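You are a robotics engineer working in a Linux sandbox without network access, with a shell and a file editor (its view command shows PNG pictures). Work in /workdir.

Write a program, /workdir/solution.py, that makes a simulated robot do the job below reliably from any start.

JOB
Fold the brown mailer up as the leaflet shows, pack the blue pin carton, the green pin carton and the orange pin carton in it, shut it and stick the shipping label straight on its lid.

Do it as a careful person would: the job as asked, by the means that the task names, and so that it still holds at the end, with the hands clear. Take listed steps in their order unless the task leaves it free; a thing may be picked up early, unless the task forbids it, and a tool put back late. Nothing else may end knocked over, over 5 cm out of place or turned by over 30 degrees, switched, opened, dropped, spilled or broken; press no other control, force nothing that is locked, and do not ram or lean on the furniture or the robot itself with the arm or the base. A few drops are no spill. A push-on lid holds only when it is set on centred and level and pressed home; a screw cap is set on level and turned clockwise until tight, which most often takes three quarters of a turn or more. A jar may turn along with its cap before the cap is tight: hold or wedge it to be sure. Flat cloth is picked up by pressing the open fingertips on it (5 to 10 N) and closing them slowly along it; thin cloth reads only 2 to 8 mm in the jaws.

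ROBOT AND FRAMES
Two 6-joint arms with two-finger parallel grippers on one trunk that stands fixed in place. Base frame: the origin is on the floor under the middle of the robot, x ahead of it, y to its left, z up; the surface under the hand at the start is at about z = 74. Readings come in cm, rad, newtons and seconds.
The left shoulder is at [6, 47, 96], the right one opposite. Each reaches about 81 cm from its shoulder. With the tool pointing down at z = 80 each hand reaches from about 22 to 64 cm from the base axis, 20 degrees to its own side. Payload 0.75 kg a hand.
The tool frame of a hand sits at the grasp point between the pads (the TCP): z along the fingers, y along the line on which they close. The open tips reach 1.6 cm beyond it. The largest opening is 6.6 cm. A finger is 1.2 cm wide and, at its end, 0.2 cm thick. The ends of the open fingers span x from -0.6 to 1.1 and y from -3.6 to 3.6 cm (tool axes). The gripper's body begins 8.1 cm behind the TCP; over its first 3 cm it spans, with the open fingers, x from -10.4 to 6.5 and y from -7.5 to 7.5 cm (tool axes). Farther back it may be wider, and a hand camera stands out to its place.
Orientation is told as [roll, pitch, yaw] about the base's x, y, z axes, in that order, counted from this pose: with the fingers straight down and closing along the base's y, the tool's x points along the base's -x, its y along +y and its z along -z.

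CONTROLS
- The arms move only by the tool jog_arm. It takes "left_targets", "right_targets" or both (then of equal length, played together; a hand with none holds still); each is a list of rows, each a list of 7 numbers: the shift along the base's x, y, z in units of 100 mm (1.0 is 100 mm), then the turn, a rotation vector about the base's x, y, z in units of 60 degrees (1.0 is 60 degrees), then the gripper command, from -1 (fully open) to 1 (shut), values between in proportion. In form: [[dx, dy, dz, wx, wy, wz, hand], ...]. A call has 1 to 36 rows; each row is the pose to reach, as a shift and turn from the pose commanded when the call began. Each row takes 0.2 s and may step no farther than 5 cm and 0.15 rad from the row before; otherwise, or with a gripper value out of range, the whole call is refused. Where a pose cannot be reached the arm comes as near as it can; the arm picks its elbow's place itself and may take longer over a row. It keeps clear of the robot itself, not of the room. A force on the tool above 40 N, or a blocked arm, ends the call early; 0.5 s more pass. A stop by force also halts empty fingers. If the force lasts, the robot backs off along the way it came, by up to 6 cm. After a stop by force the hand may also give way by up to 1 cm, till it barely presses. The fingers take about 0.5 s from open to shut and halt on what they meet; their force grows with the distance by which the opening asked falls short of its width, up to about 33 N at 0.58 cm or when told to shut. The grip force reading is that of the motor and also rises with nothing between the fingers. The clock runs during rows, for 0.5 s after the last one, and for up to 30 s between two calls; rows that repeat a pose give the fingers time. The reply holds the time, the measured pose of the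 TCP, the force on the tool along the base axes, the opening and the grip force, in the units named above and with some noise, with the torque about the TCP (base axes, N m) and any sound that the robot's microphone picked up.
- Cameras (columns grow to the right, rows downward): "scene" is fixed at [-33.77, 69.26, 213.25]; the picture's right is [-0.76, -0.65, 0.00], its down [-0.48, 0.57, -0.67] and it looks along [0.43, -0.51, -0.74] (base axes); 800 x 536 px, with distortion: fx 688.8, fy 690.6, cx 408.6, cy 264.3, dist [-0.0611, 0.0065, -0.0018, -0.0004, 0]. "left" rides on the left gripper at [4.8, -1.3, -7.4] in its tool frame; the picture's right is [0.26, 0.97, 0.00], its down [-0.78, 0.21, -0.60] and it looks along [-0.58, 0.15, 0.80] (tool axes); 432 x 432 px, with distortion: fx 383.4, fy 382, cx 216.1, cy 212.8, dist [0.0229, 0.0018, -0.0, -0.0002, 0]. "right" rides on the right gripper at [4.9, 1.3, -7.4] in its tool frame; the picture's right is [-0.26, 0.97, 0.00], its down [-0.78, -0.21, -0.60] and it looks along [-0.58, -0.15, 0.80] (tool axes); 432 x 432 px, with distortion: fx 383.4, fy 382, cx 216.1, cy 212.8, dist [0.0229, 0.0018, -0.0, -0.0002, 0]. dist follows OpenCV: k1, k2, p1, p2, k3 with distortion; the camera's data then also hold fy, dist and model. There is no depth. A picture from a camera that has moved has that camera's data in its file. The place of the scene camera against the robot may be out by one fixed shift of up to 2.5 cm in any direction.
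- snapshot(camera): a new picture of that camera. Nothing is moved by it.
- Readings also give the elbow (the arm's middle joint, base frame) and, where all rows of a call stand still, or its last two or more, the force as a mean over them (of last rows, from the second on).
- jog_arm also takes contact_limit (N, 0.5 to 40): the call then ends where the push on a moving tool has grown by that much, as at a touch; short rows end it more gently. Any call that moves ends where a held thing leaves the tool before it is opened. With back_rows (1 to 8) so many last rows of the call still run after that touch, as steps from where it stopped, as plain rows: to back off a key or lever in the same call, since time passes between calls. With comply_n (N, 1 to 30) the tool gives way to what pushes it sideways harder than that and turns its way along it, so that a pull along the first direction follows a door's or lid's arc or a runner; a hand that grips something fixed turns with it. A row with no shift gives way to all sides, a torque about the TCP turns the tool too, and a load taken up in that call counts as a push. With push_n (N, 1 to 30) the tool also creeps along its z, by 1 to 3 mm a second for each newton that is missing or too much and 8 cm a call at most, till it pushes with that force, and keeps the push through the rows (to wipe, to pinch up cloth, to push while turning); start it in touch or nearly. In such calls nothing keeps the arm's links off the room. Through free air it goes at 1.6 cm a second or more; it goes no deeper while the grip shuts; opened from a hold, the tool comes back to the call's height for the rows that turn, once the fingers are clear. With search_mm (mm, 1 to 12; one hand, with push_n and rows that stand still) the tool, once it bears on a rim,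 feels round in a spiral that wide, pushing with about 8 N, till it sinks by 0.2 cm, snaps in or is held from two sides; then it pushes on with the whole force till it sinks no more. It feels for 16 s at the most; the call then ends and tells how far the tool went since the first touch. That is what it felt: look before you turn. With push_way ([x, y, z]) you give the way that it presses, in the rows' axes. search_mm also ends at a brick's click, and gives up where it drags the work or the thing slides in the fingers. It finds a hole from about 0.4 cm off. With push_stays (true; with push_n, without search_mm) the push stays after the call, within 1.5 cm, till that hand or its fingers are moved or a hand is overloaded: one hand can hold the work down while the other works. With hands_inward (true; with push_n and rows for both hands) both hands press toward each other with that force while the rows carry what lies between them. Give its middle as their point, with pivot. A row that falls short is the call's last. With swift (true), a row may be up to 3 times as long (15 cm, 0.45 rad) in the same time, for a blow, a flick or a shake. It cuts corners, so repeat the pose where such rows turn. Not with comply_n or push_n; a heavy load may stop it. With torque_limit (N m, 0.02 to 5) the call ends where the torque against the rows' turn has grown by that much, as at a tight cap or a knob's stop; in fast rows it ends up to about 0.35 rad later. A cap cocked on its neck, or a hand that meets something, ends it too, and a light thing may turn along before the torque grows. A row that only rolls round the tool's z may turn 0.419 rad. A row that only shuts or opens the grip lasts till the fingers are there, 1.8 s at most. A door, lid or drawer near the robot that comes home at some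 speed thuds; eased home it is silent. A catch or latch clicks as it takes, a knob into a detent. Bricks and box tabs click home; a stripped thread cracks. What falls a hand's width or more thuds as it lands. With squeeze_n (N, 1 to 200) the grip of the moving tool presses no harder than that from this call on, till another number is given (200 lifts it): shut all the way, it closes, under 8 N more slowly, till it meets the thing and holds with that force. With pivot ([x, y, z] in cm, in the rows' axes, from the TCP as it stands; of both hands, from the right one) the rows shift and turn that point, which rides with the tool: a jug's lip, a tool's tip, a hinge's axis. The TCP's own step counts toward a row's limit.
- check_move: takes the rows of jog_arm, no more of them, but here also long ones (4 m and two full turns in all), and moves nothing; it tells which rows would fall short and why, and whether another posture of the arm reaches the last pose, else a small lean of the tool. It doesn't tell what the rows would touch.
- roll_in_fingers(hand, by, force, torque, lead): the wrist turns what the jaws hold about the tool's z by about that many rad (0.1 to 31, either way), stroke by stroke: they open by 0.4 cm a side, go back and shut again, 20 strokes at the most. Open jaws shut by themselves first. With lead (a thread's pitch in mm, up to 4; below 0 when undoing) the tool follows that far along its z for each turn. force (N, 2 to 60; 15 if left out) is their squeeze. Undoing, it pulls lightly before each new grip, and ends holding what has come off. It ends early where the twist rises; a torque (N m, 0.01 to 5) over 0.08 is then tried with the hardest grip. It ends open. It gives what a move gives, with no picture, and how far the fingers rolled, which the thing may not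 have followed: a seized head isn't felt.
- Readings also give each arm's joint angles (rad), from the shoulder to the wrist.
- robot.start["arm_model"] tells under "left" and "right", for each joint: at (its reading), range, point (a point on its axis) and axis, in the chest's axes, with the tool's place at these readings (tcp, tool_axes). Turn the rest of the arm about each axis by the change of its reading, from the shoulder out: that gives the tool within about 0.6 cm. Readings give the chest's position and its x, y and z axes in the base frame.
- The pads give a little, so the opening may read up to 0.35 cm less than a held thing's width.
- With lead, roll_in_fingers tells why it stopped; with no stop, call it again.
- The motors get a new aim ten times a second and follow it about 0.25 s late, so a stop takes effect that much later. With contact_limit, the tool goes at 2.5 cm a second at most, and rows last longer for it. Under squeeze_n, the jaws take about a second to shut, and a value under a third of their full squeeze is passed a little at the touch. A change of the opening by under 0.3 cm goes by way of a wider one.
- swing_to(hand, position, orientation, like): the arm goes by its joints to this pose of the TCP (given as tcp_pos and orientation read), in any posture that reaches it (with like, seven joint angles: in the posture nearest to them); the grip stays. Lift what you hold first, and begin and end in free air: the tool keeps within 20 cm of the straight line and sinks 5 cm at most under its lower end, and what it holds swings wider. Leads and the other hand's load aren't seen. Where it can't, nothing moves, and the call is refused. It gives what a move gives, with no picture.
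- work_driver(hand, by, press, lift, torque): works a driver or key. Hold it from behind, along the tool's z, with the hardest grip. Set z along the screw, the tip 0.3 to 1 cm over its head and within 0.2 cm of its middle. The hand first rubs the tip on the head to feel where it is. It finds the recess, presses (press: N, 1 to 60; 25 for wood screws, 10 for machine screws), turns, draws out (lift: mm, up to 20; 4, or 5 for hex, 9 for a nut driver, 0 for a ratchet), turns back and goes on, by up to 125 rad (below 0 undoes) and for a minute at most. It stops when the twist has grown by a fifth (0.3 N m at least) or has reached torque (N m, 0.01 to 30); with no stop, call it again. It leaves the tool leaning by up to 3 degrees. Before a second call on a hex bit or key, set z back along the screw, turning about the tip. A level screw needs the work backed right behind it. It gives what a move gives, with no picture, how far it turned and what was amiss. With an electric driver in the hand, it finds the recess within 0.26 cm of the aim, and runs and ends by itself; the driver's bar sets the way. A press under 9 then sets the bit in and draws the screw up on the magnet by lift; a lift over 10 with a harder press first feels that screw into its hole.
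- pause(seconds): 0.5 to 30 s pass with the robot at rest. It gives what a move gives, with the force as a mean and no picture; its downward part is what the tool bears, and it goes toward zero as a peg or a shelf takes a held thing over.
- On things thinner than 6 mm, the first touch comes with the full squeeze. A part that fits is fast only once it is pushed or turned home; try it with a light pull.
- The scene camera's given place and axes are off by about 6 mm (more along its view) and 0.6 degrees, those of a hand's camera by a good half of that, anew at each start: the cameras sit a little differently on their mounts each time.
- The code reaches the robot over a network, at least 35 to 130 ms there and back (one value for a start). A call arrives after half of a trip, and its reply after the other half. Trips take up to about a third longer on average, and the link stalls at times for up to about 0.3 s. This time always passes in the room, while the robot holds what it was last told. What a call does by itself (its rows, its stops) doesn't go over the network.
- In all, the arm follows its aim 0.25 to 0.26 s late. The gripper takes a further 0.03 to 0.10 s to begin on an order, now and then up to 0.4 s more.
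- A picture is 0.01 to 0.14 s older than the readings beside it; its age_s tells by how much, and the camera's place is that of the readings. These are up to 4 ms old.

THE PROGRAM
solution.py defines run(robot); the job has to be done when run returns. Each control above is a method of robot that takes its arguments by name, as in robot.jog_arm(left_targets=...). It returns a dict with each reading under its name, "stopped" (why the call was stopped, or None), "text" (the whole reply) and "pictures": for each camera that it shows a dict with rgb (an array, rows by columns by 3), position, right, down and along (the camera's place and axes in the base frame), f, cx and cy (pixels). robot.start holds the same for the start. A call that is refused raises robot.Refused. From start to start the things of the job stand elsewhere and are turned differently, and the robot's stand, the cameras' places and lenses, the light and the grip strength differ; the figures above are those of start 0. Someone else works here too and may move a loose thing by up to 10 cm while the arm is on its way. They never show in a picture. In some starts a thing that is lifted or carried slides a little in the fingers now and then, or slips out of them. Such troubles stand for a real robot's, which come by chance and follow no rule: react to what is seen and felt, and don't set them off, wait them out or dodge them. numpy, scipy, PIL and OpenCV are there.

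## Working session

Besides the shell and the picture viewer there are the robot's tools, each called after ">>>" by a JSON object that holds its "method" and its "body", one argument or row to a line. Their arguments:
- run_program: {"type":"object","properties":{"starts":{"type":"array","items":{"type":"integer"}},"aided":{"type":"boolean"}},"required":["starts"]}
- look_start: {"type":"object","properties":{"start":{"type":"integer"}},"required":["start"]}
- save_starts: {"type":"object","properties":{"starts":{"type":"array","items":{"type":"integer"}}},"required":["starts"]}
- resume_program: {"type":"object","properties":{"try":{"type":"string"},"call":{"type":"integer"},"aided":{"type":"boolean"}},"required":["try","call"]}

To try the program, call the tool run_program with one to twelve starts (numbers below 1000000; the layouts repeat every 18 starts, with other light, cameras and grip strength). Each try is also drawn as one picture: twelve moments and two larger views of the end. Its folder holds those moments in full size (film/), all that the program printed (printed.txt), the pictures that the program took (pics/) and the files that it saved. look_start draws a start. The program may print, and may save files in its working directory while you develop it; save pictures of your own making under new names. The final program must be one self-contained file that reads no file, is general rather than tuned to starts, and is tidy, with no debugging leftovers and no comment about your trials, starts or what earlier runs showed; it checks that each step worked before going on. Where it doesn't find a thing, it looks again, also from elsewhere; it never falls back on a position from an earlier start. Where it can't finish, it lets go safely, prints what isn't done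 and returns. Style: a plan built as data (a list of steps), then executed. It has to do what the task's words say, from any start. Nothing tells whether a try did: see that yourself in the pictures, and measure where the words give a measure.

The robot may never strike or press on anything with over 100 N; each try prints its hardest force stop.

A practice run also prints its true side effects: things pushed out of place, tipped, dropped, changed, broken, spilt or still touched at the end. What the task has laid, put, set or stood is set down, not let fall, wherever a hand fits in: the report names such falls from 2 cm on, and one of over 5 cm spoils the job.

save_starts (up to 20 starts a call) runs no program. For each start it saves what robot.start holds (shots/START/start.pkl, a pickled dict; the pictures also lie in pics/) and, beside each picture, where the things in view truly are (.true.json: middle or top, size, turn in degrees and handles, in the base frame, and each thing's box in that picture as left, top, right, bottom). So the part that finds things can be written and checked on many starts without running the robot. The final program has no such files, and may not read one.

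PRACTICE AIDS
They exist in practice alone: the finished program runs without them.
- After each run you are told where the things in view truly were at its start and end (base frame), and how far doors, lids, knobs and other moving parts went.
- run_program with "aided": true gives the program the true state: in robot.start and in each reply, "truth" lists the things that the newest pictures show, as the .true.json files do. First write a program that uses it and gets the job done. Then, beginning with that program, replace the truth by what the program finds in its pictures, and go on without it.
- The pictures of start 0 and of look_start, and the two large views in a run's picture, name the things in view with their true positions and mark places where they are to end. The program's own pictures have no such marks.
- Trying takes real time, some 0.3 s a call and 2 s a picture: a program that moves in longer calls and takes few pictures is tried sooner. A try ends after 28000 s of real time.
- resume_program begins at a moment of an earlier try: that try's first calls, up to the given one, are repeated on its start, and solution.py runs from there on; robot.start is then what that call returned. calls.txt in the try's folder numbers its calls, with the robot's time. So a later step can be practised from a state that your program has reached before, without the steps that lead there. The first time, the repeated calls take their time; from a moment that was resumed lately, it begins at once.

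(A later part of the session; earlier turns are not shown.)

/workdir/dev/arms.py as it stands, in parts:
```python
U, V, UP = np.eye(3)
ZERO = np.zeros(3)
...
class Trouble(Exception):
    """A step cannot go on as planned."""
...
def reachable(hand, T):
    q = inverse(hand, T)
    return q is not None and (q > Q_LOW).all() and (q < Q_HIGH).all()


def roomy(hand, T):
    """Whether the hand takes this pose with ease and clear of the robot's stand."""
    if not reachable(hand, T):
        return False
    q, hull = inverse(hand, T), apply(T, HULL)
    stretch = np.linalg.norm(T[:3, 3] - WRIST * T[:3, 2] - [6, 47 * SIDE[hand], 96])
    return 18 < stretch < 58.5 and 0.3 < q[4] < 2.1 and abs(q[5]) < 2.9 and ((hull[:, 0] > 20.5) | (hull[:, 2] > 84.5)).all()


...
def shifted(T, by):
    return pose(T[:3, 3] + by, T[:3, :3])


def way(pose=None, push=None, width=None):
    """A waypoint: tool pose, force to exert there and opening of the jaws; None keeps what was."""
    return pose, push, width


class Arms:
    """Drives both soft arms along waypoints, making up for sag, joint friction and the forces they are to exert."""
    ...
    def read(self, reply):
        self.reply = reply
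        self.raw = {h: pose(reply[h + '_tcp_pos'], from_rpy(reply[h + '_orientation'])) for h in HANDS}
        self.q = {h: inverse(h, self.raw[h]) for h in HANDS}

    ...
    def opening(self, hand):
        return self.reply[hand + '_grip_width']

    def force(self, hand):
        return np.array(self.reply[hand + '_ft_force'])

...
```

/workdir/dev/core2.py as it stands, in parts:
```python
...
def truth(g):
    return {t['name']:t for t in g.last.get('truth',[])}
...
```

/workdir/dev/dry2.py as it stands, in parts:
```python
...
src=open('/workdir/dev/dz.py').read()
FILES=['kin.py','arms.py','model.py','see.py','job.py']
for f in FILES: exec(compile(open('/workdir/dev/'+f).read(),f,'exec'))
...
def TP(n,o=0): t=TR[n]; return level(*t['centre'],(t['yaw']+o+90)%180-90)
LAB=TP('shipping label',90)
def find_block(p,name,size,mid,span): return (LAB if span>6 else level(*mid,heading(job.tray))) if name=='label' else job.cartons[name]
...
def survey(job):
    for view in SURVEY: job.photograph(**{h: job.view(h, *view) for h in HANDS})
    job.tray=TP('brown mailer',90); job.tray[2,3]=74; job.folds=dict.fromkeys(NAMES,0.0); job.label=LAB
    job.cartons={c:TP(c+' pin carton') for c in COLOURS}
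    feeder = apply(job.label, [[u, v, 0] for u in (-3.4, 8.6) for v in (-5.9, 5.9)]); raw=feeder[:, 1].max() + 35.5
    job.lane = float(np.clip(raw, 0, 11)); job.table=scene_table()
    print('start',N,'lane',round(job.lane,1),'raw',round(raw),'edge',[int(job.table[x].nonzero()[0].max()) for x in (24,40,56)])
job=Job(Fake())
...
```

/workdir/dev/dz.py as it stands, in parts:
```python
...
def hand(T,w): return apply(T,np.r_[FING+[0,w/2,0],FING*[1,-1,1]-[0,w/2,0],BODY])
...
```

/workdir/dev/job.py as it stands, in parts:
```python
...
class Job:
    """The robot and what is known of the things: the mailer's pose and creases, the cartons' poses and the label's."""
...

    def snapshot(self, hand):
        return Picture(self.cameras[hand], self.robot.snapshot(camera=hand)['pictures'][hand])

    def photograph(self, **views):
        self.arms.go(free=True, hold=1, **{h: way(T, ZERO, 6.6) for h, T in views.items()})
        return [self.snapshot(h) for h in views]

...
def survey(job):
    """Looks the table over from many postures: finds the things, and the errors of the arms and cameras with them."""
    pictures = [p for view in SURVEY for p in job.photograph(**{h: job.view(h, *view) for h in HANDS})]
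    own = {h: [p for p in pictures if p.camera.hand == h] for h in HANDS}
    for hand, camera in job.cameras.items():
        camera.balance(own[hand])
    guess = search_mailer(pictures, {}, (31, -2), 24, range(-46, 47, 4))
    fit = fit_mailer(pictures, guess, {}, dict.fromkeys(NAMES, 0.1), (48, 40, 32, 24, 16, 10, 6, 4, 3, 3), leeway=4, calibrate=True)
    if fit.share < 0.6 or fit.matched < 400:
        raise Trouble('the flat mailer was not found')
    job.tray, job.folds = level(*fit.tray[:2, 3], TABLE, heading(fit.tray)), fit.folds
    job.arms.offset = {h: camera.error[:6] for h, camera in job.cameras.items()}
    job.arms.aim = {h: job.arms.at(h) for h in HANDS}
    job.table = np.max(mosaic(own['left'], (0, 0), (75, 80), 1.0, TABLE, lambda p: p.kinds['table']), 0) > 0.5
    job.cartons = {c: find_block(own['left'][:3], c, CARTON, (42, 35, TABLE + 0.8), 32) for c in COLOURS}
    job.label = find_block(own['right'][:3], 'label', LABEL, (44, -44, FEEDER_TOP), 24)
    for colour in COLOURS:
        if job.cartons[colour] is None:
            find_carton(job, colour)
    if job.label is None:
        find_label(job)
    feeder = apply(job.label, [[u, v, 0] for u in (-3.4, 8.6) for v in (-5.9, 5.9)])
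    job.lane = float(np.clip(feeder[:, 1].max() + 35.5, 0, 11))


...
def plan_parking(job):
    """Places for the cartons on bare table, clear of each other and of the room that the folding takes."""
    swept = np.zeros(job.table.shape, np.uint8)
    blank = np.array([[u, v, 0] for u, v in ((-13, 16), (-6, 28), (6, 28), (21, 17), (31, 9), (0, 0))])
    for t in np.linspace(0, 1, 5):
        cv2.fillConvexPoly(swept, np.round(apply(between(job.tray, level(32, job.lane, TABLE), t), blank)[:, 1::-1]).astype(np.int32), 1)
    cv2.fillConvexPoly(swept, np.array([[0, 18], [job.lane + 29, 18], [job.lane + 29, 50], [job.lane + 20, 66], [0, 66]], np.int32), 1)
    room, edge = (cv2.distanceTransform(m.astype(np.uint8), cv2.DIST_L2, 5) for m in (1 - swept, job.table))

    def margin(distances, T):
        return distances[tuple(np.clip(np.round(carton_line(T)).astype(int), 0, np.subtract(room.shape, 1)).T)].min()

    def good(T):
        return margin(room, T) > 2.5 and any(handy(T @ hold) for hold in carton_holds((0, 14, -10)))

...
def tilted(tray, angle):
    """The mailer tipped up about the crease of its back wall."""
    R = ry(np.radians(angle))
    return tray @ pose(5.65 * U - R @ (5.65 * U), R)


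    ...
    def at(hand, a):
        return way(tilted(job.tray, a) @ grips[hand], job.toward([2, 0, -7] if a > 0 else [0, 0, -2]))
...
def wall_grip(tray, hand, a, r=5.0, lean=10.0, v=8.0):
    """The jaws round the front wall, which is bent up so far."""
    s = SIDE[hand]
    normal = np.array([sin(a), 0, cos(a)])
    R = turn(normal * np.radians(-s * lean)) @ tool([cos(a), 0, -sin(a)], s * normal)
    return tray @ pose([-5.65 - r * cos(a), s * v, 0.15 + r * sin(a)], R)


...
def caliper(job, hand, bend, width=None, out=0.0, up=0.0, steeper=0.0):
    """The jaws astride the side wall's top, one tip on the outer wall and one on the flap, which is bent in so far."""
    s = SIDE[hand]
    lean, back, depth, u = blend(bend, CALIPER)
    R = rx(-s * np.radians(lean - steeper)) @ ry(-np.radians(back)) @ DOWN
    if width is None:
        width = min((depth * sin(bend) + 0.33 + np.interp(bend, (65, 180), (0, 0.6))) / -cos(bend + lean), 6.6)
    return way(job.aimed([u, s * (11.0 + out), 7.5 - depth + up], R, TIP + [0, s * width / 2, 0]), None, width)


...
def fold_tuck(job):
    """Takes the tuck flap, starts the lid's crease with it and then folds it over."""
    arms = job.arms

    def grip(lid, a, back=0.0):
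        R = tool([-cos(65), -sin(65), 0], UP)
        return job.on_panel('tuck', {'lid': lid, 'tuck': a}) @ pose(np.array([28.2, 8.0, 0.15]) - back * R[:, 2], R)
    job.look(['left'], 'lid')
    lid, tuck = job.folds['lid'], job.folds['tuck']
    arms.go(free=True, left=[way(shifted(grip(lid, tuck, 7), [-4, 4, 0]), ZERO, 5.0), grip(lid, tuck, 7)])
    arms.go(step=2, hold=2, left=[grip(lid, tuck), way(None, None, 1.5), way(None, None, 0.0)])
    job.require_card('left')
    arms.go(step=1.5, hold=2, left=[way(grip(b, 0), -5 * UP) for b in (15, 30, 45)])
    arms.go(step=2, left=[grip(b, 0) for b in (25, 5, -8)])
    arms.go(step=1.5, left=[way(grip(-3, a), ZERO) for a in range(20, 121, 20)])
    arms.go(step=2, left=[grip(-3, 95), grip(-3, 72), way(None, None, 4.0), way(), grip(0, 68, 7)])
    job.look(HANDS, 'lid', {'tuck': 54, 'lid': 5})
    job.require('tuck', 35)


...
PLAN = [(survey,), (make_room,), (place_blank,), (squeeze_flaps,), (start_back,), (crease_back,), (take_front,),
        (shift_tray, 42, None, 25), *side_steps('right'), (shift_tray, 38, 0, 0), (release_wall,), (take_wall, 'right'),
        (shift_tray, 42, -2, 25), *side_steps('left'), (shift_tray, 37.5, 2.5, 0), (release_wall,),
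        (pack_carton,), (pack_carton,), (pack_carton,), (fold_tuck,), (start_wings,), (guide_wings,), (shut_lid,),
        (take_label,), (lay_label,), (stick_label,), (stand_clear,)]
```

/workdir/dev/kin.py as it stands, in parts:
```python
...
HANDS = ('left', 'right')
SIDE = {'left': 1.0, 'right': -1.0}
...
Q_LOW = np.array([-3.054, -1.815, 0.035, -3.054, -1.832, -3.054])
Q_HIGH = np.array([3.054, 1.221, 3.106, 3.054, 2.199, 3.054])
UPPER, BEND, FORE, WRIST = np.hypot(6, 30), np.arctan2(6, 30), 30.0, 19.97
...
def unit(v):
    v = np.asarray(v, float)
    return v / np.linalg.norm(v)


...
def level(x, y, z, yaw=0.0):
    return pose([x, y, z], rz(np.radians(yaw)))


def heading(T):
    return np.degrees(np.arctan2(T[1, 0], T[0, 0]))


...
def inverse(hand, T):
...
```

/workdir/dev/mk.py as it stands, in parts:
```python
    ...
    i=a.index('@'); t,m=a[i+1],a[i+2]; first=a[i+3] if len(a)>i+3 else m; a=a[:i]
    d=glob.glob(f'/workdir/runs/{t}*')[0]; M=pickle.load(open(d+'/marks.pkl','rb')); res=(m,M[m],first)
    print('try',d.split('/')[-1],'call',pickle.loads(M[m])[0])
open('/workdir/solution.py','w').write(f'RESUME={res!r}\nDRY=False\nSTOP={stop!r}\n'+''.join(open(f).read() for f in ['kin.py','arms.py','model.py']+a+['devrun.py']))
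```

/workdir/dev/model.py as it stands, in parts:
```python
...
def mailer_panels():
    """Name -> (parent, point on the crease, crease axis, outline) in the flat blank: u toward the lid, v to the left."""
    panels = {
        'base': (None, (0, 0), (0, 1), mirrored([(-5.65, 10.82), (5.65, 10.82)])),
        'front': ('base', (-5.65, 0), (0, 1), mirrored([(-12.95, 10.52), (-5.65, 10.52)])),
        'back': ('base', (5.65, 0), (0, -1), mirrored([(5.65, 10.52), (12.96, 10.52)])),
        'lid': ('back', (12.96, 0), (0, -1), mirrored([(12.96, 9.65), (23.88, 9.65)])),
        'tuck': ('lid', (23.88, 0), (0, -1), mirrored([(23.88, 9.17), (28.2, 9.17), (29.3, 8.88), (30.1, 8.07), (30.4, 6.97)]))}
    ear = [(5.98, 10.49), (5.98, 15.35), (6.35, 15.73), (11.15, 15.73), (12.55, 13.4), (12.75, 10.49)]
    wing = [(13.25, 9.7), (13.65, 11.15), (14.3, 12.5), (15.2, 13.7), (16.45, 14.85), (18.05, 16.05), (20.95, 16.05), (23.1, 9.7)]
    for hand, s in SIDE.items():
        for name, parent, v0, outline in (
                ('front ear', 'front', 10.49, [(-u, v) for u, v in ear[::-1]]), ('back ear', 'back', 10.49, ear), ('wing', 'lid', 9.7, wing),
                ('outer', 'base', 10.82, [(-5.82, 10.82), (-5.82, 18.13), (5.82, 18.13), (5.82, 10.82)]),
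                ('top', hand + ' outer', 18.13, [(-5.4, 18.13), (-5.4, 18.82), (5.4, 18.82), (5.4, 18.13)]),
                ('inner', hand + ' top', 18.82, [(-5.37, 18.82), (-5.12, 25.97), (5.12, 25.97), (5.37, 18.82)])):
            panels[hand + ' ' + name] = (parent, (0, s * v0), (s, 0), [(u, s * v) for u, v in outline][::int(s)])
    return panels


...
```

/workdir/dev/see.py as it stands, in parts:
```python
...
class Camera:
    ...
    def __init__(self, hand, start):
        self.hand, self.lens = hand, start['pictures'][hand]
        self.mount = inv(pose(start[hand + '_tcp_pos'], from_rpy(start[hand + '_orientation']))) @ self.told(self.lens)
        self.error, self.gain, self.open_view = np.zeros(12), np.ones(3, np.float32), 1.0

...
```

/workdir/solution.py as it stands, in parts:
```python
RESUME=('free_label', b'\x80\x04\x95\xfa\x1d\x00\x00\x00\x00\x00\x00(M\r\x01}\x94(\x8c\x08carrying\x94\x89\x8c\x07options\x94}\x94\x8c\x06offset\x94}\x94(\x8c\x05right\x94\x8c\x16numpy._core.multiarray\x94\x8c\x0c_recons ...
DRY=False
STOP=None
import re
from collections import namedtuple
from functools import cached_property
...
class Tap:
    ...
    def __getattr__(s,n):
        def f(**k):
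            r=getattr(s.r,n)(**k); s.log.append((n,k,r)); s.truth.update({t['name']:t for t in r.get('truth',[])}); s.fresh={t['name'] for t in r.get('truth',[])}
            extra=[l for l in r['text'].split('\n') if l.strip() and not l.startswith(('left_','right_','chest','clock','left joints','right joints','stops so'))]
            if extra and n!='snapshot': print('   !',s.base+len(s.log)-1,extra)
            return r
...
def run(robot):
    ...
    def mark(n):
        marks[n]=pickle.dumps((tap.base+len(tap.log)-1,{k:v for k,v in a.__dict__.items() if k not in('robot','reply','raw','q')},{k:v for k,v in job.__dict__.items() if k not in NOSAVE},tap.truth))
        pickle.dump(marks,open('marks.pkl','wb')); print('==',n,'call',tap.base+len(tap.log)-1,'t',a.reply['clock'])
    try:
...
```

```bash
cd /workdir/dev; sed -i 's/\[job.lane + 29, 18\], \[job.lane + 29, 50\], \[job.lane + 20, 66\]/[job.lane + 29, 18], [job.lane + 29, 57], [job.lane + 23, 66]/' job.py; seq 0 17 | xargs -P2 -I{} sh -c 'python3 dry2.py {} > /tmp/dry{}.txt 2>&1'; for i in $(seq 0 17); do cat /tmp/dry$i.txt | cut -c1-170 | grep -v '^end'; done
```

```text
start 0 lane 0.0 raw -13 edge [46, 47, 47]
  park [('green', array([40., 32.]), 0), ('orange', array([54., 36.]), -30), ('blue', array([34., 40.]), 30)] 0.1
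  #49 crease_back/crease_back:369 n=4: [l lim 0.0 [ 0.4  1.2  0.8  1.3  1.  -1.9]@3]
  #177 pack_carton/pack_carton:586 n=30: [l sing 0.2 @9]
start 1 lane 0.0 raw -2 edge [59, 65, 64]
  park [('green', array([44., 32.]), 0), ('blue', array([54., 38.]), -30)] 0.6
  #44 crease_back/crease_back:369 n=4: [l lim 0.0 [ 0.4  1.2  0.8  1.3  1.  -1.9]@3]
start 2 lane 11.0 raw 12 edge [5, 70, 70]
  park [('orange', array([34., 46.]), 0), ('green', array([54., 44.]), 0)] 0.3
  #64 fold_ear/fold_ear:461 n=16: [r feeder 0.2 stub@15]
  #65 fold_ear/fold_ear:462 n=3: [r feeder 0.4 stub@0]
start 3 lane 6.5 raw 7 edge [51, 51, 51]
  park [('orange', array([44., 38.]), 0), ('green', array([30., 42.]), 30), ('blue', array([50., 46.]), 0)] 0.1
Traceback (most recent call last):
  File "/workdir/dev/dry2.py", line 92, in <module>
    p[0](job,*p[1:])
    ~~~~^^^^^^^^^^^^
  File "/workdir/dev/dry2.py", line 85, in survey
    print('start',N,'lane',round(job.lane,1),'raw',round(raw),'edge',[int(job.table[x].nonzero()[0].max()) for x in (24,40,56)])
                                                                          ~~~~~~~~~~~~~~~~~~~~~~~~~~~~~^^
ValueError: zero-size array to reduction operation maximum which has no identity
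start 5 lane 7.7 raw 8 edge [56, 66, 66]
  park [('green', array([34., 40.]), 0), ('blue', array([54., 46.]), 90)] 0.3
  #64 fold_ear/fold_ear:461 n=17: [r feeder 0.4 stub@16]
start 6 lane 3.7 raw 4 edge [59, 60, 60]
  park [('green', array([32., 36.]), 0), ('blue', array([32., 44.]), 0)] 0.4
  #44 crease_back/crease_back:369 n=4: [l lim 0.0 [ 0.3  1.1  1.   1.3  1.  -2. ]@3]
  #64 fold_ear/fold_ear:461 n=17: [r feeder 0.6 stub@16]
start 7 lane 0.0 raw -11 edge [51, 51, 51]
  park [('blue', array([38., 32.]), 0), ('green', array([52., 44.]), 0)] 0.3
  #44 crease_back/crease_back:369 n=4: [l lim 0.0 [ 0.4  1.2  0.8  1.3  1.  -1.9]@3]
start 8 lane 2.3 raw 2 edge [64, 65, 66]
  park [('blue', array([46., 46.]), 0)] 0.7
  #39 crease_back/crease_back:369 n=4: [l lim 0.0 [ 0.3  1.2  0.9  1.3  1.  -2. ]@3]
  #72 raise_side/pinch_flaps:324 n=9: [r feeder 0.2 rail@2]
start 9 lane 0.0 raw -2 edge [62, 62, 62]
  park [('blue', array([54., 38.]), -30)] 0.5
  #39 crease_back/crease_back:369 n=4: [l lim 0.0 [ 0.4  1.2  0.8  1.3  1.  -1.9]@3]
start 10 lane 0.0 raw -1 edge [55, 62, 63]
  park [('green', array([34., 32.]), 0), ('blue', array([54., 32.]), 0)] 0.5
  #44 crease_back/crease_back:369 n=4: [l lim 0.0 [ 0.4  1.2  0.8  1.3  1.  -1.9]@3]
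  #201 take_label/take_label:694 n=9: [r plate 0.1 rail@8]
  #202 take_label/take_label:696 n=7: [r plate 0.5 rail@0]
start 11 lane 7.2 raw 7 edge [65, 66, 66]
  park [('blue', array([54., 46.]), 90)] 0.6
start 12 lane 0.0 raw -8 edge [50, 51, 51]
  park [('orange', array([38., 32.]), 0), ('green', array([36., 40.]), 0), ('blue', array([54., 34.]), -30)] 0.3
  #49 crease_back/crease_back:369 n=4: [l lim 0.0 [ 0.4  1.2  0.8  1.3  1.  -1.9]@3]
start 13 lane 8.6 raw 9 edge [59, 65, 68]
  park [('blue', array([50., 40.]), 0)] 0.4
  #31 start_back/pinch_flaps:324 n=9: [r feeder 0.2 rail@2]
  #72 raise_side/pinch_flaps:324 n=9: [r feeder 0.2 rail@2]
start 14 lane 0.0 raw -3 edge [59, 63, 63]
  park [('green', array([48., 32.]), 0), ('blue', array([52., 42.]), 30)] 0.5
  #44 crease_back/crease_back:369 n=4: [l lim 0.0 [ 0.4  1.2  0.8  1.3  1.  -1.9]@3]
start 15 lane 0.0 raw -6 edge [59, 60, 60]
  park [('green', array([38., 44.]), 0), ('blue', array([56., 38.]), 90)] 0.4
  #44 crease_back/crease_back:369 n=4: [l lim 0.0 [ 0.4  1.2  0.8  1.3  1.  -1.9]@3]
  #201 take_label/take_label:694 n=9: [r plate 0.4 rail@8]
start 16 lane 1.9 raw 2 edge [52, 55, 55]
  park [('green', array([46., 34.]), 0), ('blue', array([46., 42.]), 0)] 0.4
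  #44 crease_back/crease_back:369 n=4: [l lim 0.0 [ 0.3  1.2  0.9  1.3  1.  -2. ]@3]
  #64 fold_ear/fold_ear:461 n=17: [r feeder 0.4 stub@16]
Traceback (most recent call last):
  File "/workdir/dev/dry2.py", line 92, in <module>
    p[0](job,*p[1:])
    ~~~~^^^^^^^^^^^^
  File "/workdir/dev/dry2.py", line 85, in survey
    print('start',N,'lane',round(job.lane,1),'raw',round(raw),'edge',[int(job.table[x].nonzero()[0].max()) for x in (24,40,56)])
                                                                          ~~~~~~~~~~~~~~~~~~~~~~~~~~~~~^^
ValueError: zero-size array to reduction operation maximum which has no identity
```

```bash
cd /workdir/dev; df -h /workdir | tail -1; python3 - <<'E'
s=open('arms.py').read()
s=s.replace('''    if not reachable(hand, T):
        raise Trouble(f'the {hand} hand cannot reach {T[:3, 3].round(1)}')
    return inverse(hand, T)
''','''    """The joint angles for this pose, or for one close to it."""
    home = unit([6, 47 * SIDE[hand], 96] - T[:3, 3] + WRIST * T[:3, 2])
    for back in np.arange(0, 3, 0.5):
        q = inverse(hand, shifted(T, back * home))
        if q is not None and (q > Q_LOW - 0.1).all() and (q < Q_HIGH + 0.1).all():
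            return np.clip(q, Q_LOW, Q_HIGH)
    raise Trouble(f'the {hand} hand cannot reach {T[:3, 3].round(1)}')
''')
open('arms.py','w').write(s)
s=open('job.py').read()
s=s.replace("+ 35.5, 0, 11)","+ 36.3, 1.5, 12)")
s+='''

def recover(job):
    """Backs the hands off from what they were doing; one that holds the mailer stays."""
    arms = job.arms
    free = [h for h in HANDS if h != job.holder]
    arms.options = {'squeeze_n': 200}
    arms.go(hold=1, **{h: way(arms.at(h), ZERO, min(arms.opening(h) + 2.5, 6.6)) for h in free})
    arms.go(**{h: shifted(arms.aim[h], 6 * UP - 5 * arms.aim[h][:3, 2]) for h in free})


def carry_out(job, action, *args):
    for _ in range(3):
        try:
            action(job, *args)
            return True
        except (Trouble, job.robot.Refused) as trouble:
            print(f'{action.__name__}: {trouble}')
            recover(job)
    return False
'''
open('job.py','w').write(s)
s=open('dry2.py').read()
s=s.replace("+ 35.5\n","+ 36.3\n").replace("np.clip(raw, 0, 11)","np.clip(raw, 1.5, 12)").replace("[int(job.table[x].nonzero()[0].max()) for x in (24,40,56)]","job.table.any(0).sum()")
open('dry2.py','w').write(s)
E
cat > dev2.py <<'E'


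import pickle, builtins, sys, traceback
np.set_printoptions(precision=2,suppress=True,linewidth=200)
_out=open('out.txt','w')
def print(*a,**k): builtins.print(*a,file=_out,flush=True,**k)
SHORT={'front wall':'front','back wall':'back','lid':'lid','tuck flap':'tuck'}
for _s in HANDS:
    for _n,_k in(('outer wall','outer'),('wall top','top'),('inner wall','inner'),('front ear','front ear'),('back ear','back ear'),('lid wing','wing')): SHORT[_s+' '+_n]=_s+' '+_k
ab=lambda k:k if ' ' not in k else k[0].upper()+''.join(w[0] for w in k.split()[1:])
class Tap:
    def __init__(s,robot): s.r=robot; s.start=robot.start; s.Refused=robot.Refused; s.n=0; s.truth={t['name']:t for t in robot.start.get('truth',[])}; s.fresh=set()
    def __getattr__(s,n):
        def f(**k):
            r=getattr(s.r,n)(**k); s.n+=1; s.truth.update({t['name']:t for t in r.get('truth',[])}); s.fresh={t['name'] for t in r.get('truth',[])}
            extra=[l for l in r['text'].split('\n') if l.strip() and not l.startswith(('left_','right_','chest','clock','left joints','right joints','stops so'))]
            if extra and n!='snapshot': print('   !',s.n,extra)
            return r
        return f
def truth_of(R):
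    t=R.truth; m=t.get('brown mailer')
    if m is None: return None,{},set()
    return level(m['centre'][0],m['centre'][1],74.0,(m['yaw']+270)%360-180),{k:t['brown mailer '+n]['now'] for n,k in SHORT.items() if 'brown mailer '+n in t},{k for n,k in SHORT.items() if 'brown mailer '+n in R.fresh}
_go=Arms.go
def go(s,**k):
    fr=sys._getframe(1); name=fr.f_code.co_name
    try: _go(s,**k)
    finally:
        if name not in('photograph','settle'):
            R=s.robot; o=f' .[{R.n}] {name}:{fr.f_lineno-JOB0}'
            for h in HANDS:
                if h in k or s.push[h].any(): o+=f' {h[0]}: e{(s.at(h)[:3,3]-s.aim[h][:3,3]).round(1)} F{s.force(h).round(0)} w{s.opening(h)}'
            B,f,fresh=truth_of(R)
            if B is not None: o+=f" | {B[:2,3]} y{heading(B):.0f} t{R.truth['brown mailer']['tilt']:.0f} "+' '.join(f"{ab(k)}{'=' if k in fresh else '~'}{v:.0f}" for k,v in f.items() if abs(v)>1.5)
            print(o)
Arms.go=go
LOOKS=[]; _locate=Job.locate; _fit=fit_mailer; FITS=[]
def fit_mailer(*a,**k): FITS.append(_fit(*a,**k)); return FITS[-1]
def locate(job,pictures,expected):
    prior=(job.tray,dict(job.folds)); FITS.clear(); ok=_locate(job,pictures,expected); B,f,fresh=truth_of(job.robot); fit=min(FITS,key=lambda f:f.flaw)
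    LOOKS.append(dict(step=job.step,call=job.robot.n,pics=[(p.camera.hand,p.rgb,p.q) for p in pictures],prior=prior,expected=expected,true=(B,f,fresh),ok=ok,fit=tuple(fit)))
    o=f'LOOK {len(LOOKS)-1} [{job.robot.n}] {"".join(p.camera.hand[0] for p in pictures)} ok={ok} flaw={fit.flaw:.3f} m={fit.matched} sh={fit.share:.2f}'
    if B is None: print(o,fit.tray[:2,3],f'y{heading(fit.tray):.1f}',' '.join(f'{ab(k)}={v:.0f}' for k,v in fit.folds.items() if abs(v)>4)); return ok
    e=fit.tray[:2,3]-B[:2,3]; ey=heading(fit.tray)-heading(B); ef={k:fit.folds[k]-f[k] for k in fresh}
    print(o,f'e{e} y{ey:.1f}',' '.join(f'{ab(k)}={f[k]:.0f}{v:+.0f}' for k,v in sorted(ef.items()) if abs(v)>4 or k in('front','back')))
    if OVERRIDE:
        if not ok or np.linalg.norm(e)>1.2 or abs(ey)>3: job.tray=B; job.folds={**prior[1],**expected,**{k:f[k] for k in fresh}}; print('   OVERRIDE pose'); ok=True
        for k,v in ef.items():
            if abs(job.folds[k]-f[k])>(3 if k=='front' else 8): job.folds[k]=f[k]; print('   OVERRIDE',k)
    return ok
Job.locate=locate
_fb=find_block; BLOCKS=[]
def find_block(pictures,name,size,middle,span):
    T=_fb(pictures,name,size,middle,span); t=TAP.truth.get('shipping label' if name=='label' else name+' pin carton')
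    BLOCKS.append(dict(call=TAP.n,pics=[(p.camera.hand,p.rgb,p.q) for p in pictures],args=(name,size,middle,span),T=T,true=t))
    print('BLOCK',len(BLOCKS)-1,name,None if T is None else (T[:2,3],round(heading(T))),t and (t['centre'],(t['yaw']+90*(name=='label')+90)%180-90,t['tilt'])); return T
def run(robot):
    global TAP
    tap=TAP=Tap(robot); job=Job(tap); a=job.arms; marks={}
    if RESUME:
        tap.n,da,dj,dc,tr=pickle.loads(RESUME[1]); a.__dict__.update(da); job.__dict__.update(dj); tap.truth={**tr,**tap.truth}
        for h in HANDS: job.cameras[h].__dict__.update(dc[h])
    def cams(): return {h:{**c.__dict__,'lens':{k:v for k,v in c.lens.items() if k!='rgb'},'open_view':np.asarray(c.open_view).astype(bool)} for h,c in job.cameras.items()}
    def mark(n):
        marks[n]=pickle.dumps((tap.n,{k:v for k,v in a.__dict__.items() if k not in('robot','reply','raw','q')},{k:v for k,v in job.__dict__.items() if k not in('arms','robot','cameras')},cams(),tap.truth))
        print('==',n,'call',tap.n,'t',a.reply['clock']); job.step=n
    try:
        names=['_'.join([p[0].__name__]+[str(x).replace(' ','') for x in p[1:]]) for p in PLAN]
        names=[n+('' if n not in names[:i] else str(names[:i].count(n)+1)) for i,n in enumerate(names)]
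        for n,p in list(zip(names,PLAN))[names.index(RESUME[2]) if RESUME else 0:]:
            mark(n)
            if n==STOP: break
            if not RETRY and p[0] not in(make_room,pack_carton): p[0](job,*p[1:])
            elif not carry_out(job,*p): print('GAVE UP'); break
            if n=='survey': print('lane',job.lane,{h:np.degrees(a.offset[h]).round(1) for h in HANDS})
        else: mark('end')
    except Exception:
        print('FAIL',traceback.format_exc()[-400:]); mark('fail')
    finally: pickle.dump(marks,open('marks.pkl','wb')); pickle.dump((cams(),LOOKS,BLOCKS),open('looks.pkl','wb'))
E
cat > mk2.py <<'E'
# python3 mk2.py [override] [retry] [% stop] [@ TRY mark [first]] [+ extra.py]
import sys,pickle,glob
a=sys.argv[1:]; res=None; stop=None; extra=''
if '+' in a: i=a.index('+'); extra=open(a[i+1]).read(); a=a[:i]+a[i+2:]
if '%' in a: i=a.index('%'); stop=a[i+1]; a=a[:i]+a[i+2:]
if '@' in a:
    i=a.index('@'); t,m=a[i+1],a[i+2]; first=a[i+3] if len(a)>i+3 else m; a=a[:i]
    d=sorted(glob.glob(f'/workdir/runs/{t}')+glob.glob(f'/workdir/runs/{t}_*'))[0]; M=pickle.load(open(d+'/marks.pkl','rb')); res=(m,M[m],first)
    print('try',d.split('/')[-1],'call',pickle.loads(M[m])[0])
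lib=''.join(open(f).read() for f in ['kin.py','arms.py','model.py','see.py'])
open('/workdir/solution.py','w').write(f'RESUME={res!r}; STOP={stop!r}; OVERRIDE={"override" in a}; RETRY={"retry" in a}; JOB0={lib.count(chr(10))+1}\n'+lib+open('job.py').read()+extra+open('dev2.py').read())
E
python3 dry2.py 2; python3 dry2.py 0; python3 mk2.py override
```

```text
/dev/vda        252G  2.3G   79G   3% /
start 2 lane 12.0 raw 13 edge 71
  park [('orange', array([34., 46.]), 0), ('green', array([54., 44.]), 0)] 0.4
  #37 start_back/start_back:348 n=17: [r lim 0.0 [0.5 1.1 0.9 0.8 1.7 0.6]@16]
  #65 fold_ear/fold_ear:462 n=3: [r lim 0.0 [0.5 1.2 0.9 1.  1.1 1.8]@2]
end 534
start 0 lane 1.5 raw -12 edge 48
  park [('green', array([40., 34.]), 0), ('orange', array([54., 38.]), -30), ('blue', array([34., 42.]), 0)] 0.1
TROUBLE make_room the blue carton is out of reach
end 41
```

>>> {"method": "run_program", "body": {
  "starts": [7,2,3,13],
  "aided": true
}}

```text
start 7: the program ran to its end; ended at 75 s after 62 calls; force stops 0; side effects: none; picture: runs/070_start7/film.png
truly, at the start (base frame, cm): brown mailer middle [34.5, -1.0, 74.1], turned -88.0 degrees; blue pin carton middle [51.0, 28.6, 74.8], turned -180.0 degrees; brown mailer inside top [34.9, -1.0, 74.3], turned -88.0 degrees; green pin carton middle [52.8, 21.8, 74.8], turned -9.0 degrees; orange pin carton middle [55.2, 35.8, 74.8], turned -17.0 degrees; shipping label middle [43.1, -52.7, 81.5], turned -108.0 degrees; brown mailer right outer wall middle [35.1, -15.5, 74.1], turned to -0.0 degrees (shut 90.0, open 0.0); brown mailer left inner wall middle [33.7, 21.4, 74.1], turned to 0.0 degrees (shut 90.0, open 0.0); brown mailer right front ear middle [25.8, -14.4, 74.1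], turned to -0.0 degrees (shut 90.0, open 0.0); brown mailer left wall top middle [33.8, 17.5, 74.1], turned to 0.0 degrees (shut 90.0, open 0.0); brown mailer right wall top middle [35.2, -19.5, 74.1], turned to 0.0 degrees (shut 90.0, open 0.0); brown mailer front wall middle [25.2, -1.4, 74.1], turned to -0.0 degrees (shut 90.0, open 0.0); brown mailer right back ear middle [44.2, -13.7, 74.1], turned to 0.0 degrees (shut 90.0, open 0.0); brown mailer left outer wall middle [34.0, 13.5, 74.1], turned to -0.0 degrees (shut 90.0, open 0.0); brown mailer back wall middle [43.8, -0.7, 74.1], turned to -0.0 degrees (shut 90.0, open 0.0); brown mailer left back ear middle [43.2, 12.3, 74.1], turned to 0.0 degrees (shut 90.0, open 0.0)
truly, at the end (base frame, cm): brown mailer middle [33.2, 5.5, 74.2], turned -91.0 degrees; blue pin carton middle [37.4, 33.9, 74.8], turned -180.0 degrees; brown mailer inside top [33.6, 5.5, 74.3], turned -91.0 degrees; green pin carton middle [55.2, 44.5, 74.8], turned -29.0 degrees; orange pin carton middle [55.2, 35.8, 74.8], turned -17.0 degrees; shipping label middle [43.1, -52.7, 81.5], turned -108.0 degrees; brown mailer right inner wall middle [32.7, -16.7, 75.3], turned to 6.9 degrees (shut 90.0, open 0.0); brown mailer left outer wall middle [33.4, 20.0, 74.2], turned to 0.3 degrees (shut 90.0, open 0.0); brown mailer right wall top middle [32.8, -13.0, 74.2], turned to 8.8 degrees (shut 90.0, open 0.0); brown mailer left front ear middle [24.3, 18.7, 74.2], turned to 0.6 degrees (shut 90.0, open 0.0); brown mailer left wall top middle [33.5, 24.0, 74.2], turned to 1.9 degrees (shut 90.0, open 0.0); brown mailer right outer wall middle [32.9, -9.0, 74.2], turned to 0.1 degrees (shut 90.0, open 0.0); brown mailer left inner wall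 middle [33.6, 27.8, 75.0], turned to 9.7 degrees (shut 90.0, open 0.0); brown mailer right front ear middle [23.7, -7.3, 74.2], turned to -0.0 degrees (shut 90.0, open 0.0); brown mailer left back ear middle [42.6, 18.3, 74.2], turned to 0.6 degrees (shut 90.0, open 0.0); brown mailer front wall middle [23.9, 5.7, 74.2], turned to 0.0 degrees (shut 90.0, open 0.0)
truly, parts that move: brown mailer right outer wall turns from 90 (shut) to 0 (open) degrees: -0 at the start, -0 to 0.1 on the way, 0.1 at the end; brown mailer left inner wall turns from 90 (shut) to 0 (open) degrees: 0 at the start, 0 to 9.7 on the way, 9.7 at the end; brown mailer right front ear turns from 90 (shut) to 0 (open) degrees: -0 at the start, -0 to -0 on the way, -0 at the end; brown mailer left wall top turns from 90 (shut) to 0 (open) degrees: 0 at the start, 0 to 1.9 on the way, 1.9 at the end; brown mailer right wall top turns from 90 (shut) to 0 (open) degrees: 0 at the start, 0 to 8.8 on the way, 8.8 at the end; brown mailer front wall turns from 90 (shut) to 0 (open) degrees: -0 at the start, -0 to -0 on the way, 0 at the end; brown mailer right back ear turns from 90 (shut) to 0 (open) degrees: 0 at the start, 0 to 0 on the way, -0 at the end; brown mailer left outer wall turns from 90 (shut) to 0 (open) degrees: -0 at the start, -0 to 0.3 on the way, 0.3 at the end

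start 2: the program ran to its end; ended at 73 s after 78 calls; force stops 1, the hardest at 40 N; side effects: none; picture: runs/070_start2/film.png
truly, at the start (base frame, cm): brown mailer middle [32.5, 13.6, 74.1], turned -110.0 degrees; blue pin carton middle [45.3, 55.8, 74.8], turned 16.0 degrees; brown mailer inside top [32.9, 13.4, 74.3], turned -110.0 degrees; green pin carton middle [51.7, 34.1, 74.8], turned -104.0 degrees; orange pin carton middle [26.7, 43.2, 74.8], turned 39.0 degrees; shipping label middle [49.5, -32.1, 81.5], turned -67.0 degrees; brown mailer right outer wall middle [27.5, 0.0, 74.1], turned to -0.0 degrees (shut 90.0, open 0.0); brown mailer right wall top middle [26.2, -3.8, 74.1], turned to 0.0 degrees (shut 90.0, open 0.0); brown mailer right back ear middle [36.6, -1.8, 74.1], turned to 0.0 degrees (shut 90.0, open 0.0); brown mailer right inner wall middle [24.8, -7.5, 74.1], turned to 0.0 degrees (shut 90.0, open 0.0); brown mailer back wall middle [41.3, 10.4, 74.1], turned to -0.0 degrees (shut 90.0, open 0.0); brown mailer front wall middle [23.8, 16.8, 74.1], turned to -0.0 degrees (shut 90.0, open 0.0); brown mailer right lid wing middle [45.5, -4.4, 74.1], turned to 0.0 degrees (shut 90.0, open 0.0); brown mailer lid middle [49.8, 7.3, 74.1], turned to -0.0 degrees (shut 90.0, open 0.0); brown mailer left inner wall middle [40.2, 34.6, 74.1], turned to 0.0 degrees (shut 90.0, open 0.0); brown mailer left wall top middle [38.8, 30.9, 74.1], turned to 0.0 degrees (shut 90.0, open 0.0)
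truly, at the end (base frame, cm): brown mailer middle [32.5, 13.6, 74.1], turned -110.0 degrees; blue pin carton middle [45.3, 55.8, 74.8], turned 16.0 degrees; brown mailer inside top [32.9, 13.4, 74.3], turned -110.0 degrees; green pin carton middle [51.7, 34.1, 74.8], turned -104.0 degrees; orange pin carton middle [23.2, 37.9, 74.8], turned 39.0 degrees; shipping label middle [49.5, -32.1, 81.5], turned -67.0 degrees; brown mailer right outer wall middle [27.5, 0.0, 74.1], turned to -0.0 degrees (shut 90.0, open 0.0); brown mailer right back ear middle [36.6, -1.8, 74.1], turned to 0.0 degrees (shut 90.0, open 0.0); brown mailer right wall top middle [26.2, -3.8, 74.1], turned to 0.0 degrees (shut 90.0, open 0.0); brown mailer right inner wall middle [24.8, -7.5, 74.1], turned to 0.0 degrees (shut 90.0, open 0.0); brown mailer right front ear middle [19.4, 4.5, 74.1], turned to -0.0 degrees (shut 90.0, open 0.0); brown mailer back wall middle [41.3, 10.4, 74.1], turned to -0.0 degrees (shut 90.0, open 0.0); brown mailer right lid wing middle [45.5, -4.4, 74.1], turned to 0.0 degrees (shut 90.0, open 0.0); brown mailer front wall middle [23.8, 16.8, 74.1], turned to -0.0 degrees (shut 90.0, open 0.0); brown mailer lid middle [49.8, 7.3, 74.1], turned to -0.0 degrees (shut 90.0, open 0.0); brown mailer left back ear middle [45.6, 22.7, 74.1], turned to 0.0 degrees (shut 90.0, open 0.0)
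truly, parts that move: brown mailer right outer wall turns from 90 (shut) to 0 (open) degrees: -0 at the start, -0 to -0 on the way, -0 at the end; brown mailer right wall top turns from 90 (shut) to 0 (open) degrees: 0 at the start, 0 to 0 on the way, 0 at the end; brown mailer right back ear turns from 90 (shut) to 0 (open) degrees: 0 at the start, 0 to 0 on the way, 0 at the end; brown mailer right inner wall turns from 90 (shut) to 0 (open) degrees: 0 at the start, 0 to 0 on the way, 0 at the end; brown mailer back wall turns from 90 (shut) to 0 (open) degrees: -0 at the start, -0 to -0 on the way, -0 at the end; brown mailer front wall turns from 90 (shut) to 0 (open) degrees: -0 at the start, -0 to -0 on the way, -0 at the end; brown mailer right lid wing turns from 90 (shut) to 0 (open) degrees: 0 at the start, 0 to 0 on the way, 0 at the end; brown mailer lid turns from 90 (shut) to 0 (open) degrees: -0 at the start, -0 to -0 on the way, -0 at the end

start 3: the program ran to its end; ended at 100 s after 77 calls; force stops 0; side effects: mailer right inner is still touched; mailer left inner is still touched; picture: runs/070_start3/film.png
truly, at the start (base frame, cm): brown mailer middle [29.8, -5.0, 74.1], turned -62.0 degrees; blue pin carton middle [35.8, 21.3, 74.8], turned -7.0 degrees; brown mailer inside top [30.1, -4.8, 74.3], turned -62.0 degrees; green pin carton middle [31.9, 30.0, 74.8], turned 7.0 degrees; orange pin carton middle [43.4, 36.1, 74.8], turned 177.0 degrees; shipping label middle [51.3, -38.6, 81.5], turned -57.0 degrees; brown mailer left lid wing middle [40.0, 14.7, 74.1], turned to -0.0 degrees (shut 90.0, open 0.0); brown mailer front wall middle [21.6, -9.4, 74.1], turned to -0.0 degrees (shut 90.0, open 0.0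); brown mailer left back ear middle [31.6, 10.8, 74.1], turned to 0.0 degrees (shut 90.0, open 0.0); brown mailer back wall middle [38.0, -0.5, 74.1], turned to -0.0 degrees (shut 90.0, open 0.0); brown mailer right outer wall middle [36.7, -17.7, 74.1], turned to 0.0 degrees (shut 90.0, open 0.0); brown mailer left outer wall middle [22.9, 7.8, 74.1], turned to -0.0 degrees (shut 90.0, open 0.0); brown mailer right front ear middle [27.9, -20.8, 74.1], turned to -0.0 degrees (shut 90.0, open 0.0); brown mailer left front ear middle [15.5, 2.1, 74.1], turned to -0.0 degrees (shut 90.0, open 0.0); brown mailer left wall top middle [21.0, 11.3, 74.1], turned to 0.0 degrees (shut 90.0, open 0.0); brown mailer left inner wall middle [19.1, 14.7, 74.1], turned to 0.0 degrees (shut 90.0, open 0.0)
truly, at the end (base frame, cm): brown mailer middle [29.8, 10.4, 83.9], turned -85.0 degrees; blue pin carton middle [50.7, 50.7, 74.8], turned 1.0 degrees; brown mailer inside top [30.2, 10.5, 83.9], turned -85.0 degrees; green pin carton middle [30.9, 48.3, 74.8], turned 31.0 degrees; orange pin carton middle [43.2, 42.3, 74.8], turned -179.0 degrees; shipping label middle [51.3, -38.6, 81.5], turned -57.0 degrees; brown mailer right inner wall middle [32.6, -9.3, 92.6], turned to 13.2 degrees (shut 90.0, open 0.0); brown mailer left inner wall middle [31.5, 24.6, 91.8], turned to 15.4 degrees (shut 90.0, open 0.0); brown mailer right wall top middle [31.8, -6.9, 89.6], turned to 14.7 degrees (shut 90.0, open 0.0); brown mailer left wall top middle [30.5, 24.5, 88.0], turned to 13.6 degrees (shut 90.0, open 0.0); brown mailer right outer wall middle [31.2, -3.4, 87.8], turned to 12.4 degrees (shut 90.0, open 0.0); brown mailer left outer wall middle [29.6, 22.7, 84.6], turned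 to 75.1 degrees (shut 90.0, open 0.0); brown mailer right front ear middle [22.0, -2.5, 89.1], turned to 0.1 degrees (shut 90.0, open 0.0); brown mailer left front ear middle [19.8, 22.8, 83.4], turned to 0.5 degrees (shut 90.0, open 0.0); brown mailer right back ear middle [39.7, -2.0, 84.4], turned to 0.2 degrees (shut 90.0, open 0.0); brown mailer front wall middle [20.8, 10.2, 86.3], turned to 0.1 degrees (shut 90.0, open 0.0)
truly, parts that move: brown mailer left lid wing turns from 90 (shut) to 0 (open) degrees: -0 at the start, -0 to 0.1 on the way, 0.1 at the end; brown mailer front wall turns from 90 (shut) to 0 (open) degrees: -0 at the start, -0 to 0.1 on the way, 0.1 at the end; brown mailer left back ear turns from 90 (shut) to 0 (open) degrees: 0 at the start, -0.1 to 0.1 on the way, 0.1 at the end; brown mailer back wall turns from 90 (shut) to 0 (open) degrees: -0 at the start, -0 to -0 on the way, -0 at the end; brown mailer right outer wall turns from 90 (shut) to 0 (open) degrees: 0 at the start, 0 to 14.9 on the way, 12.4 at the end; brown mailer left outer wall turns from 90 (shut) to 0 (open) degrees: -0 at the start, -0 to 75.1 on the way, 75.1 at the end; brown mailer right front ear turns from 90 (shut) to 0 (open) degrees: -0 at the start, -0 to 0.1 on the way, 0.1 at the end; brown mailer left front ear turns from 90 (shut) to 0 (open) degrees: -0 at the start, -0 to 0.5 on the way, 0.5 at the end

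start 13: the program ran to its end; ended at 61 s after 51 calls; force stops 1, the hardest at 41 N; side effects: mailer left inner is still touched; picture: runs/070_start13/film.png
truly, at the start (base frame, cm): brown mailer middle [28.0, 8.6, 74.1], turned -82.0 degrees; blue pin carton middle [50.4, 32.8, 74.8], turned -150.0 degrees; brown mailer inside top [28.4, 8.7, 74.3], turned -82.0 degrees; green pin carton middle [27.0, 43.8, 74.8], turned 9.0 degrees; orange pin carton middle [49.8, 48.2, 74.8], turned -15.0 degrees; shipping label middle [32.5, -36.3, 81.5], turned -60.0 degrees; brown mailer right outer wall middle [30.1, -5.7, 74.1], turned to -0.0 degrees (shut 90.0, open 0.0); brown mailer right wall top middle [30.7, -9.7, 74.1], turned to 0.0 degrees (shut 90.0, open 0.0); brown mailer right front ear middle [20.8, -5.6, 74.1], turned to -0.0 degrees (shut 90.0, open 0.0); brown mailer right back ear middle [39.0, -3.0, 74.1], turned to 0.0 degrees (shut 90.0, open 0.0); brown mailer front wall middle [18.9, 7.3, 74.1], turned to -0.0 degrees (shut 90.0, open 0.0); brown mailer right inner wall middle [31.2, -13.6, 74.1], turned to 0.0 degrees (shut 90.0, open 0.0); brown mailer back wall middle [37.3, 9.9, 74.1], turned to -0.0 degrees (shut 90.0, open 0.0); brown mailer left lid wing middle [44.5, 23.5, 74.1], turned to 0.0 degrees (shut 90.0, open 0.0); brown mailer right lid wing middle [48.0, -1.1, 74.1], turned to 0.0 degrees (shut 90.0, open 0.0); brown mailer left back ear middle [35.3, 22.8, 74.1], turned to 0.0 degrees (shut 90.0, open 0.0)
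truly, at the end (base frame, cm): brown mailer middle [31.4, 10.4, 74.2], turned -90.0 degrees; blue pin carton middle [39.7, 56.0, 74.8], turned -149.0 degrees; brown mailer inside top [31.8, 10.4, 74.3], turned -90.0 degrees; green pin carton middle [27.0, 43.8, 74.8], turned 9.0 degrees; orange pin carton middle [49.8, 48.2, 74.8], turned -15.0 degrees; shipping label middle [32.5, -36.3, 81.5], turned -60.0 degrees; brown mailer left inner wall middle [31.4, 32.8, 74.2], turned to -0.0 degrees (shut 90.0, open 0.0); brown mailer right inner wall middle [31.5, -12.0, 74.3], turned to 0.0 degrees (shut 90.0, open 0.0); brown mailer left wall top middle [31.4, 28.9, 74.2], turned to -0.0 degrees (shut 90.0, open 0.0); brown mailer right wall top middle [31.5, -8.1, 74.2], turned to 0.8 degrees (shut 90.0, open 0.0); brown mailer left outer wall middle [31.4, 24.9, 74.2], turned to 0.1 degrees (shut 90.0, open 0.0); brown mailer right outer wall middle [31.5, -4.1, 74.2], turned to 0.2 degrees (shut 90.0, open 0.0); brown mailer left back ear middle [40.6, 23.5, 74.2], turned to 0.0 degrees (shut 90.0, open 0.0); brown mailer right back ear middle [40.7, -2.6, 74.2], turned to 0.1 degrees (shut 90.0, open 0.0); brown mailer left front ear middle [22.2, 23.4, 74.2], turned to 0.0 degrees (shut 90.0, open 0.0); brown mailer right lid wing middle [49.9, -1.9, 74.2], turned to 0.1 degrees (shut 90.0, open 0.0)
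truly, parts that move: brown mailer right outer wall turns from 90 (shut) to 0 (open) degrees: -0 at the start, -0 to 0.2 on the way, 0.2 at the end; brown mailer right wall top turns from 90 (shut) to 0 (open) degrees: 0 at the start, 0 to 0.9 on the way, 0.8 at the end; brown mailer right front ear turns from 90 (shut) to 0 (open) degrees: -0 at the start, -0 to -0 on the way, 0 at the end; brown mailer right back ear turns from 90 (shut) to 0 (open) degrees: 0 at the start, 0 to 0.1 on the way, 0.1 at the end; brown mailer front wall turns from 90 (shut) to 0 (open) degrees: -0 at the start, -0 to -0 on the way, -0 at the end; brown mailer right inner wall turns from 90 (shut) to 0 (open) degrees: 0 at the start, 0 to 0 on the way, 0 at the end; brown mailer back wall turns from 90 (shut) to 0 (open) degrees: -0 at the start, -0 to -0 on the way, -0 at the end; brown mailer left lid wing turns from 90 (shut) to 0 (open) degrees: 0 at the start, 0 to 0.1 on the way, 0.1 at the end
```

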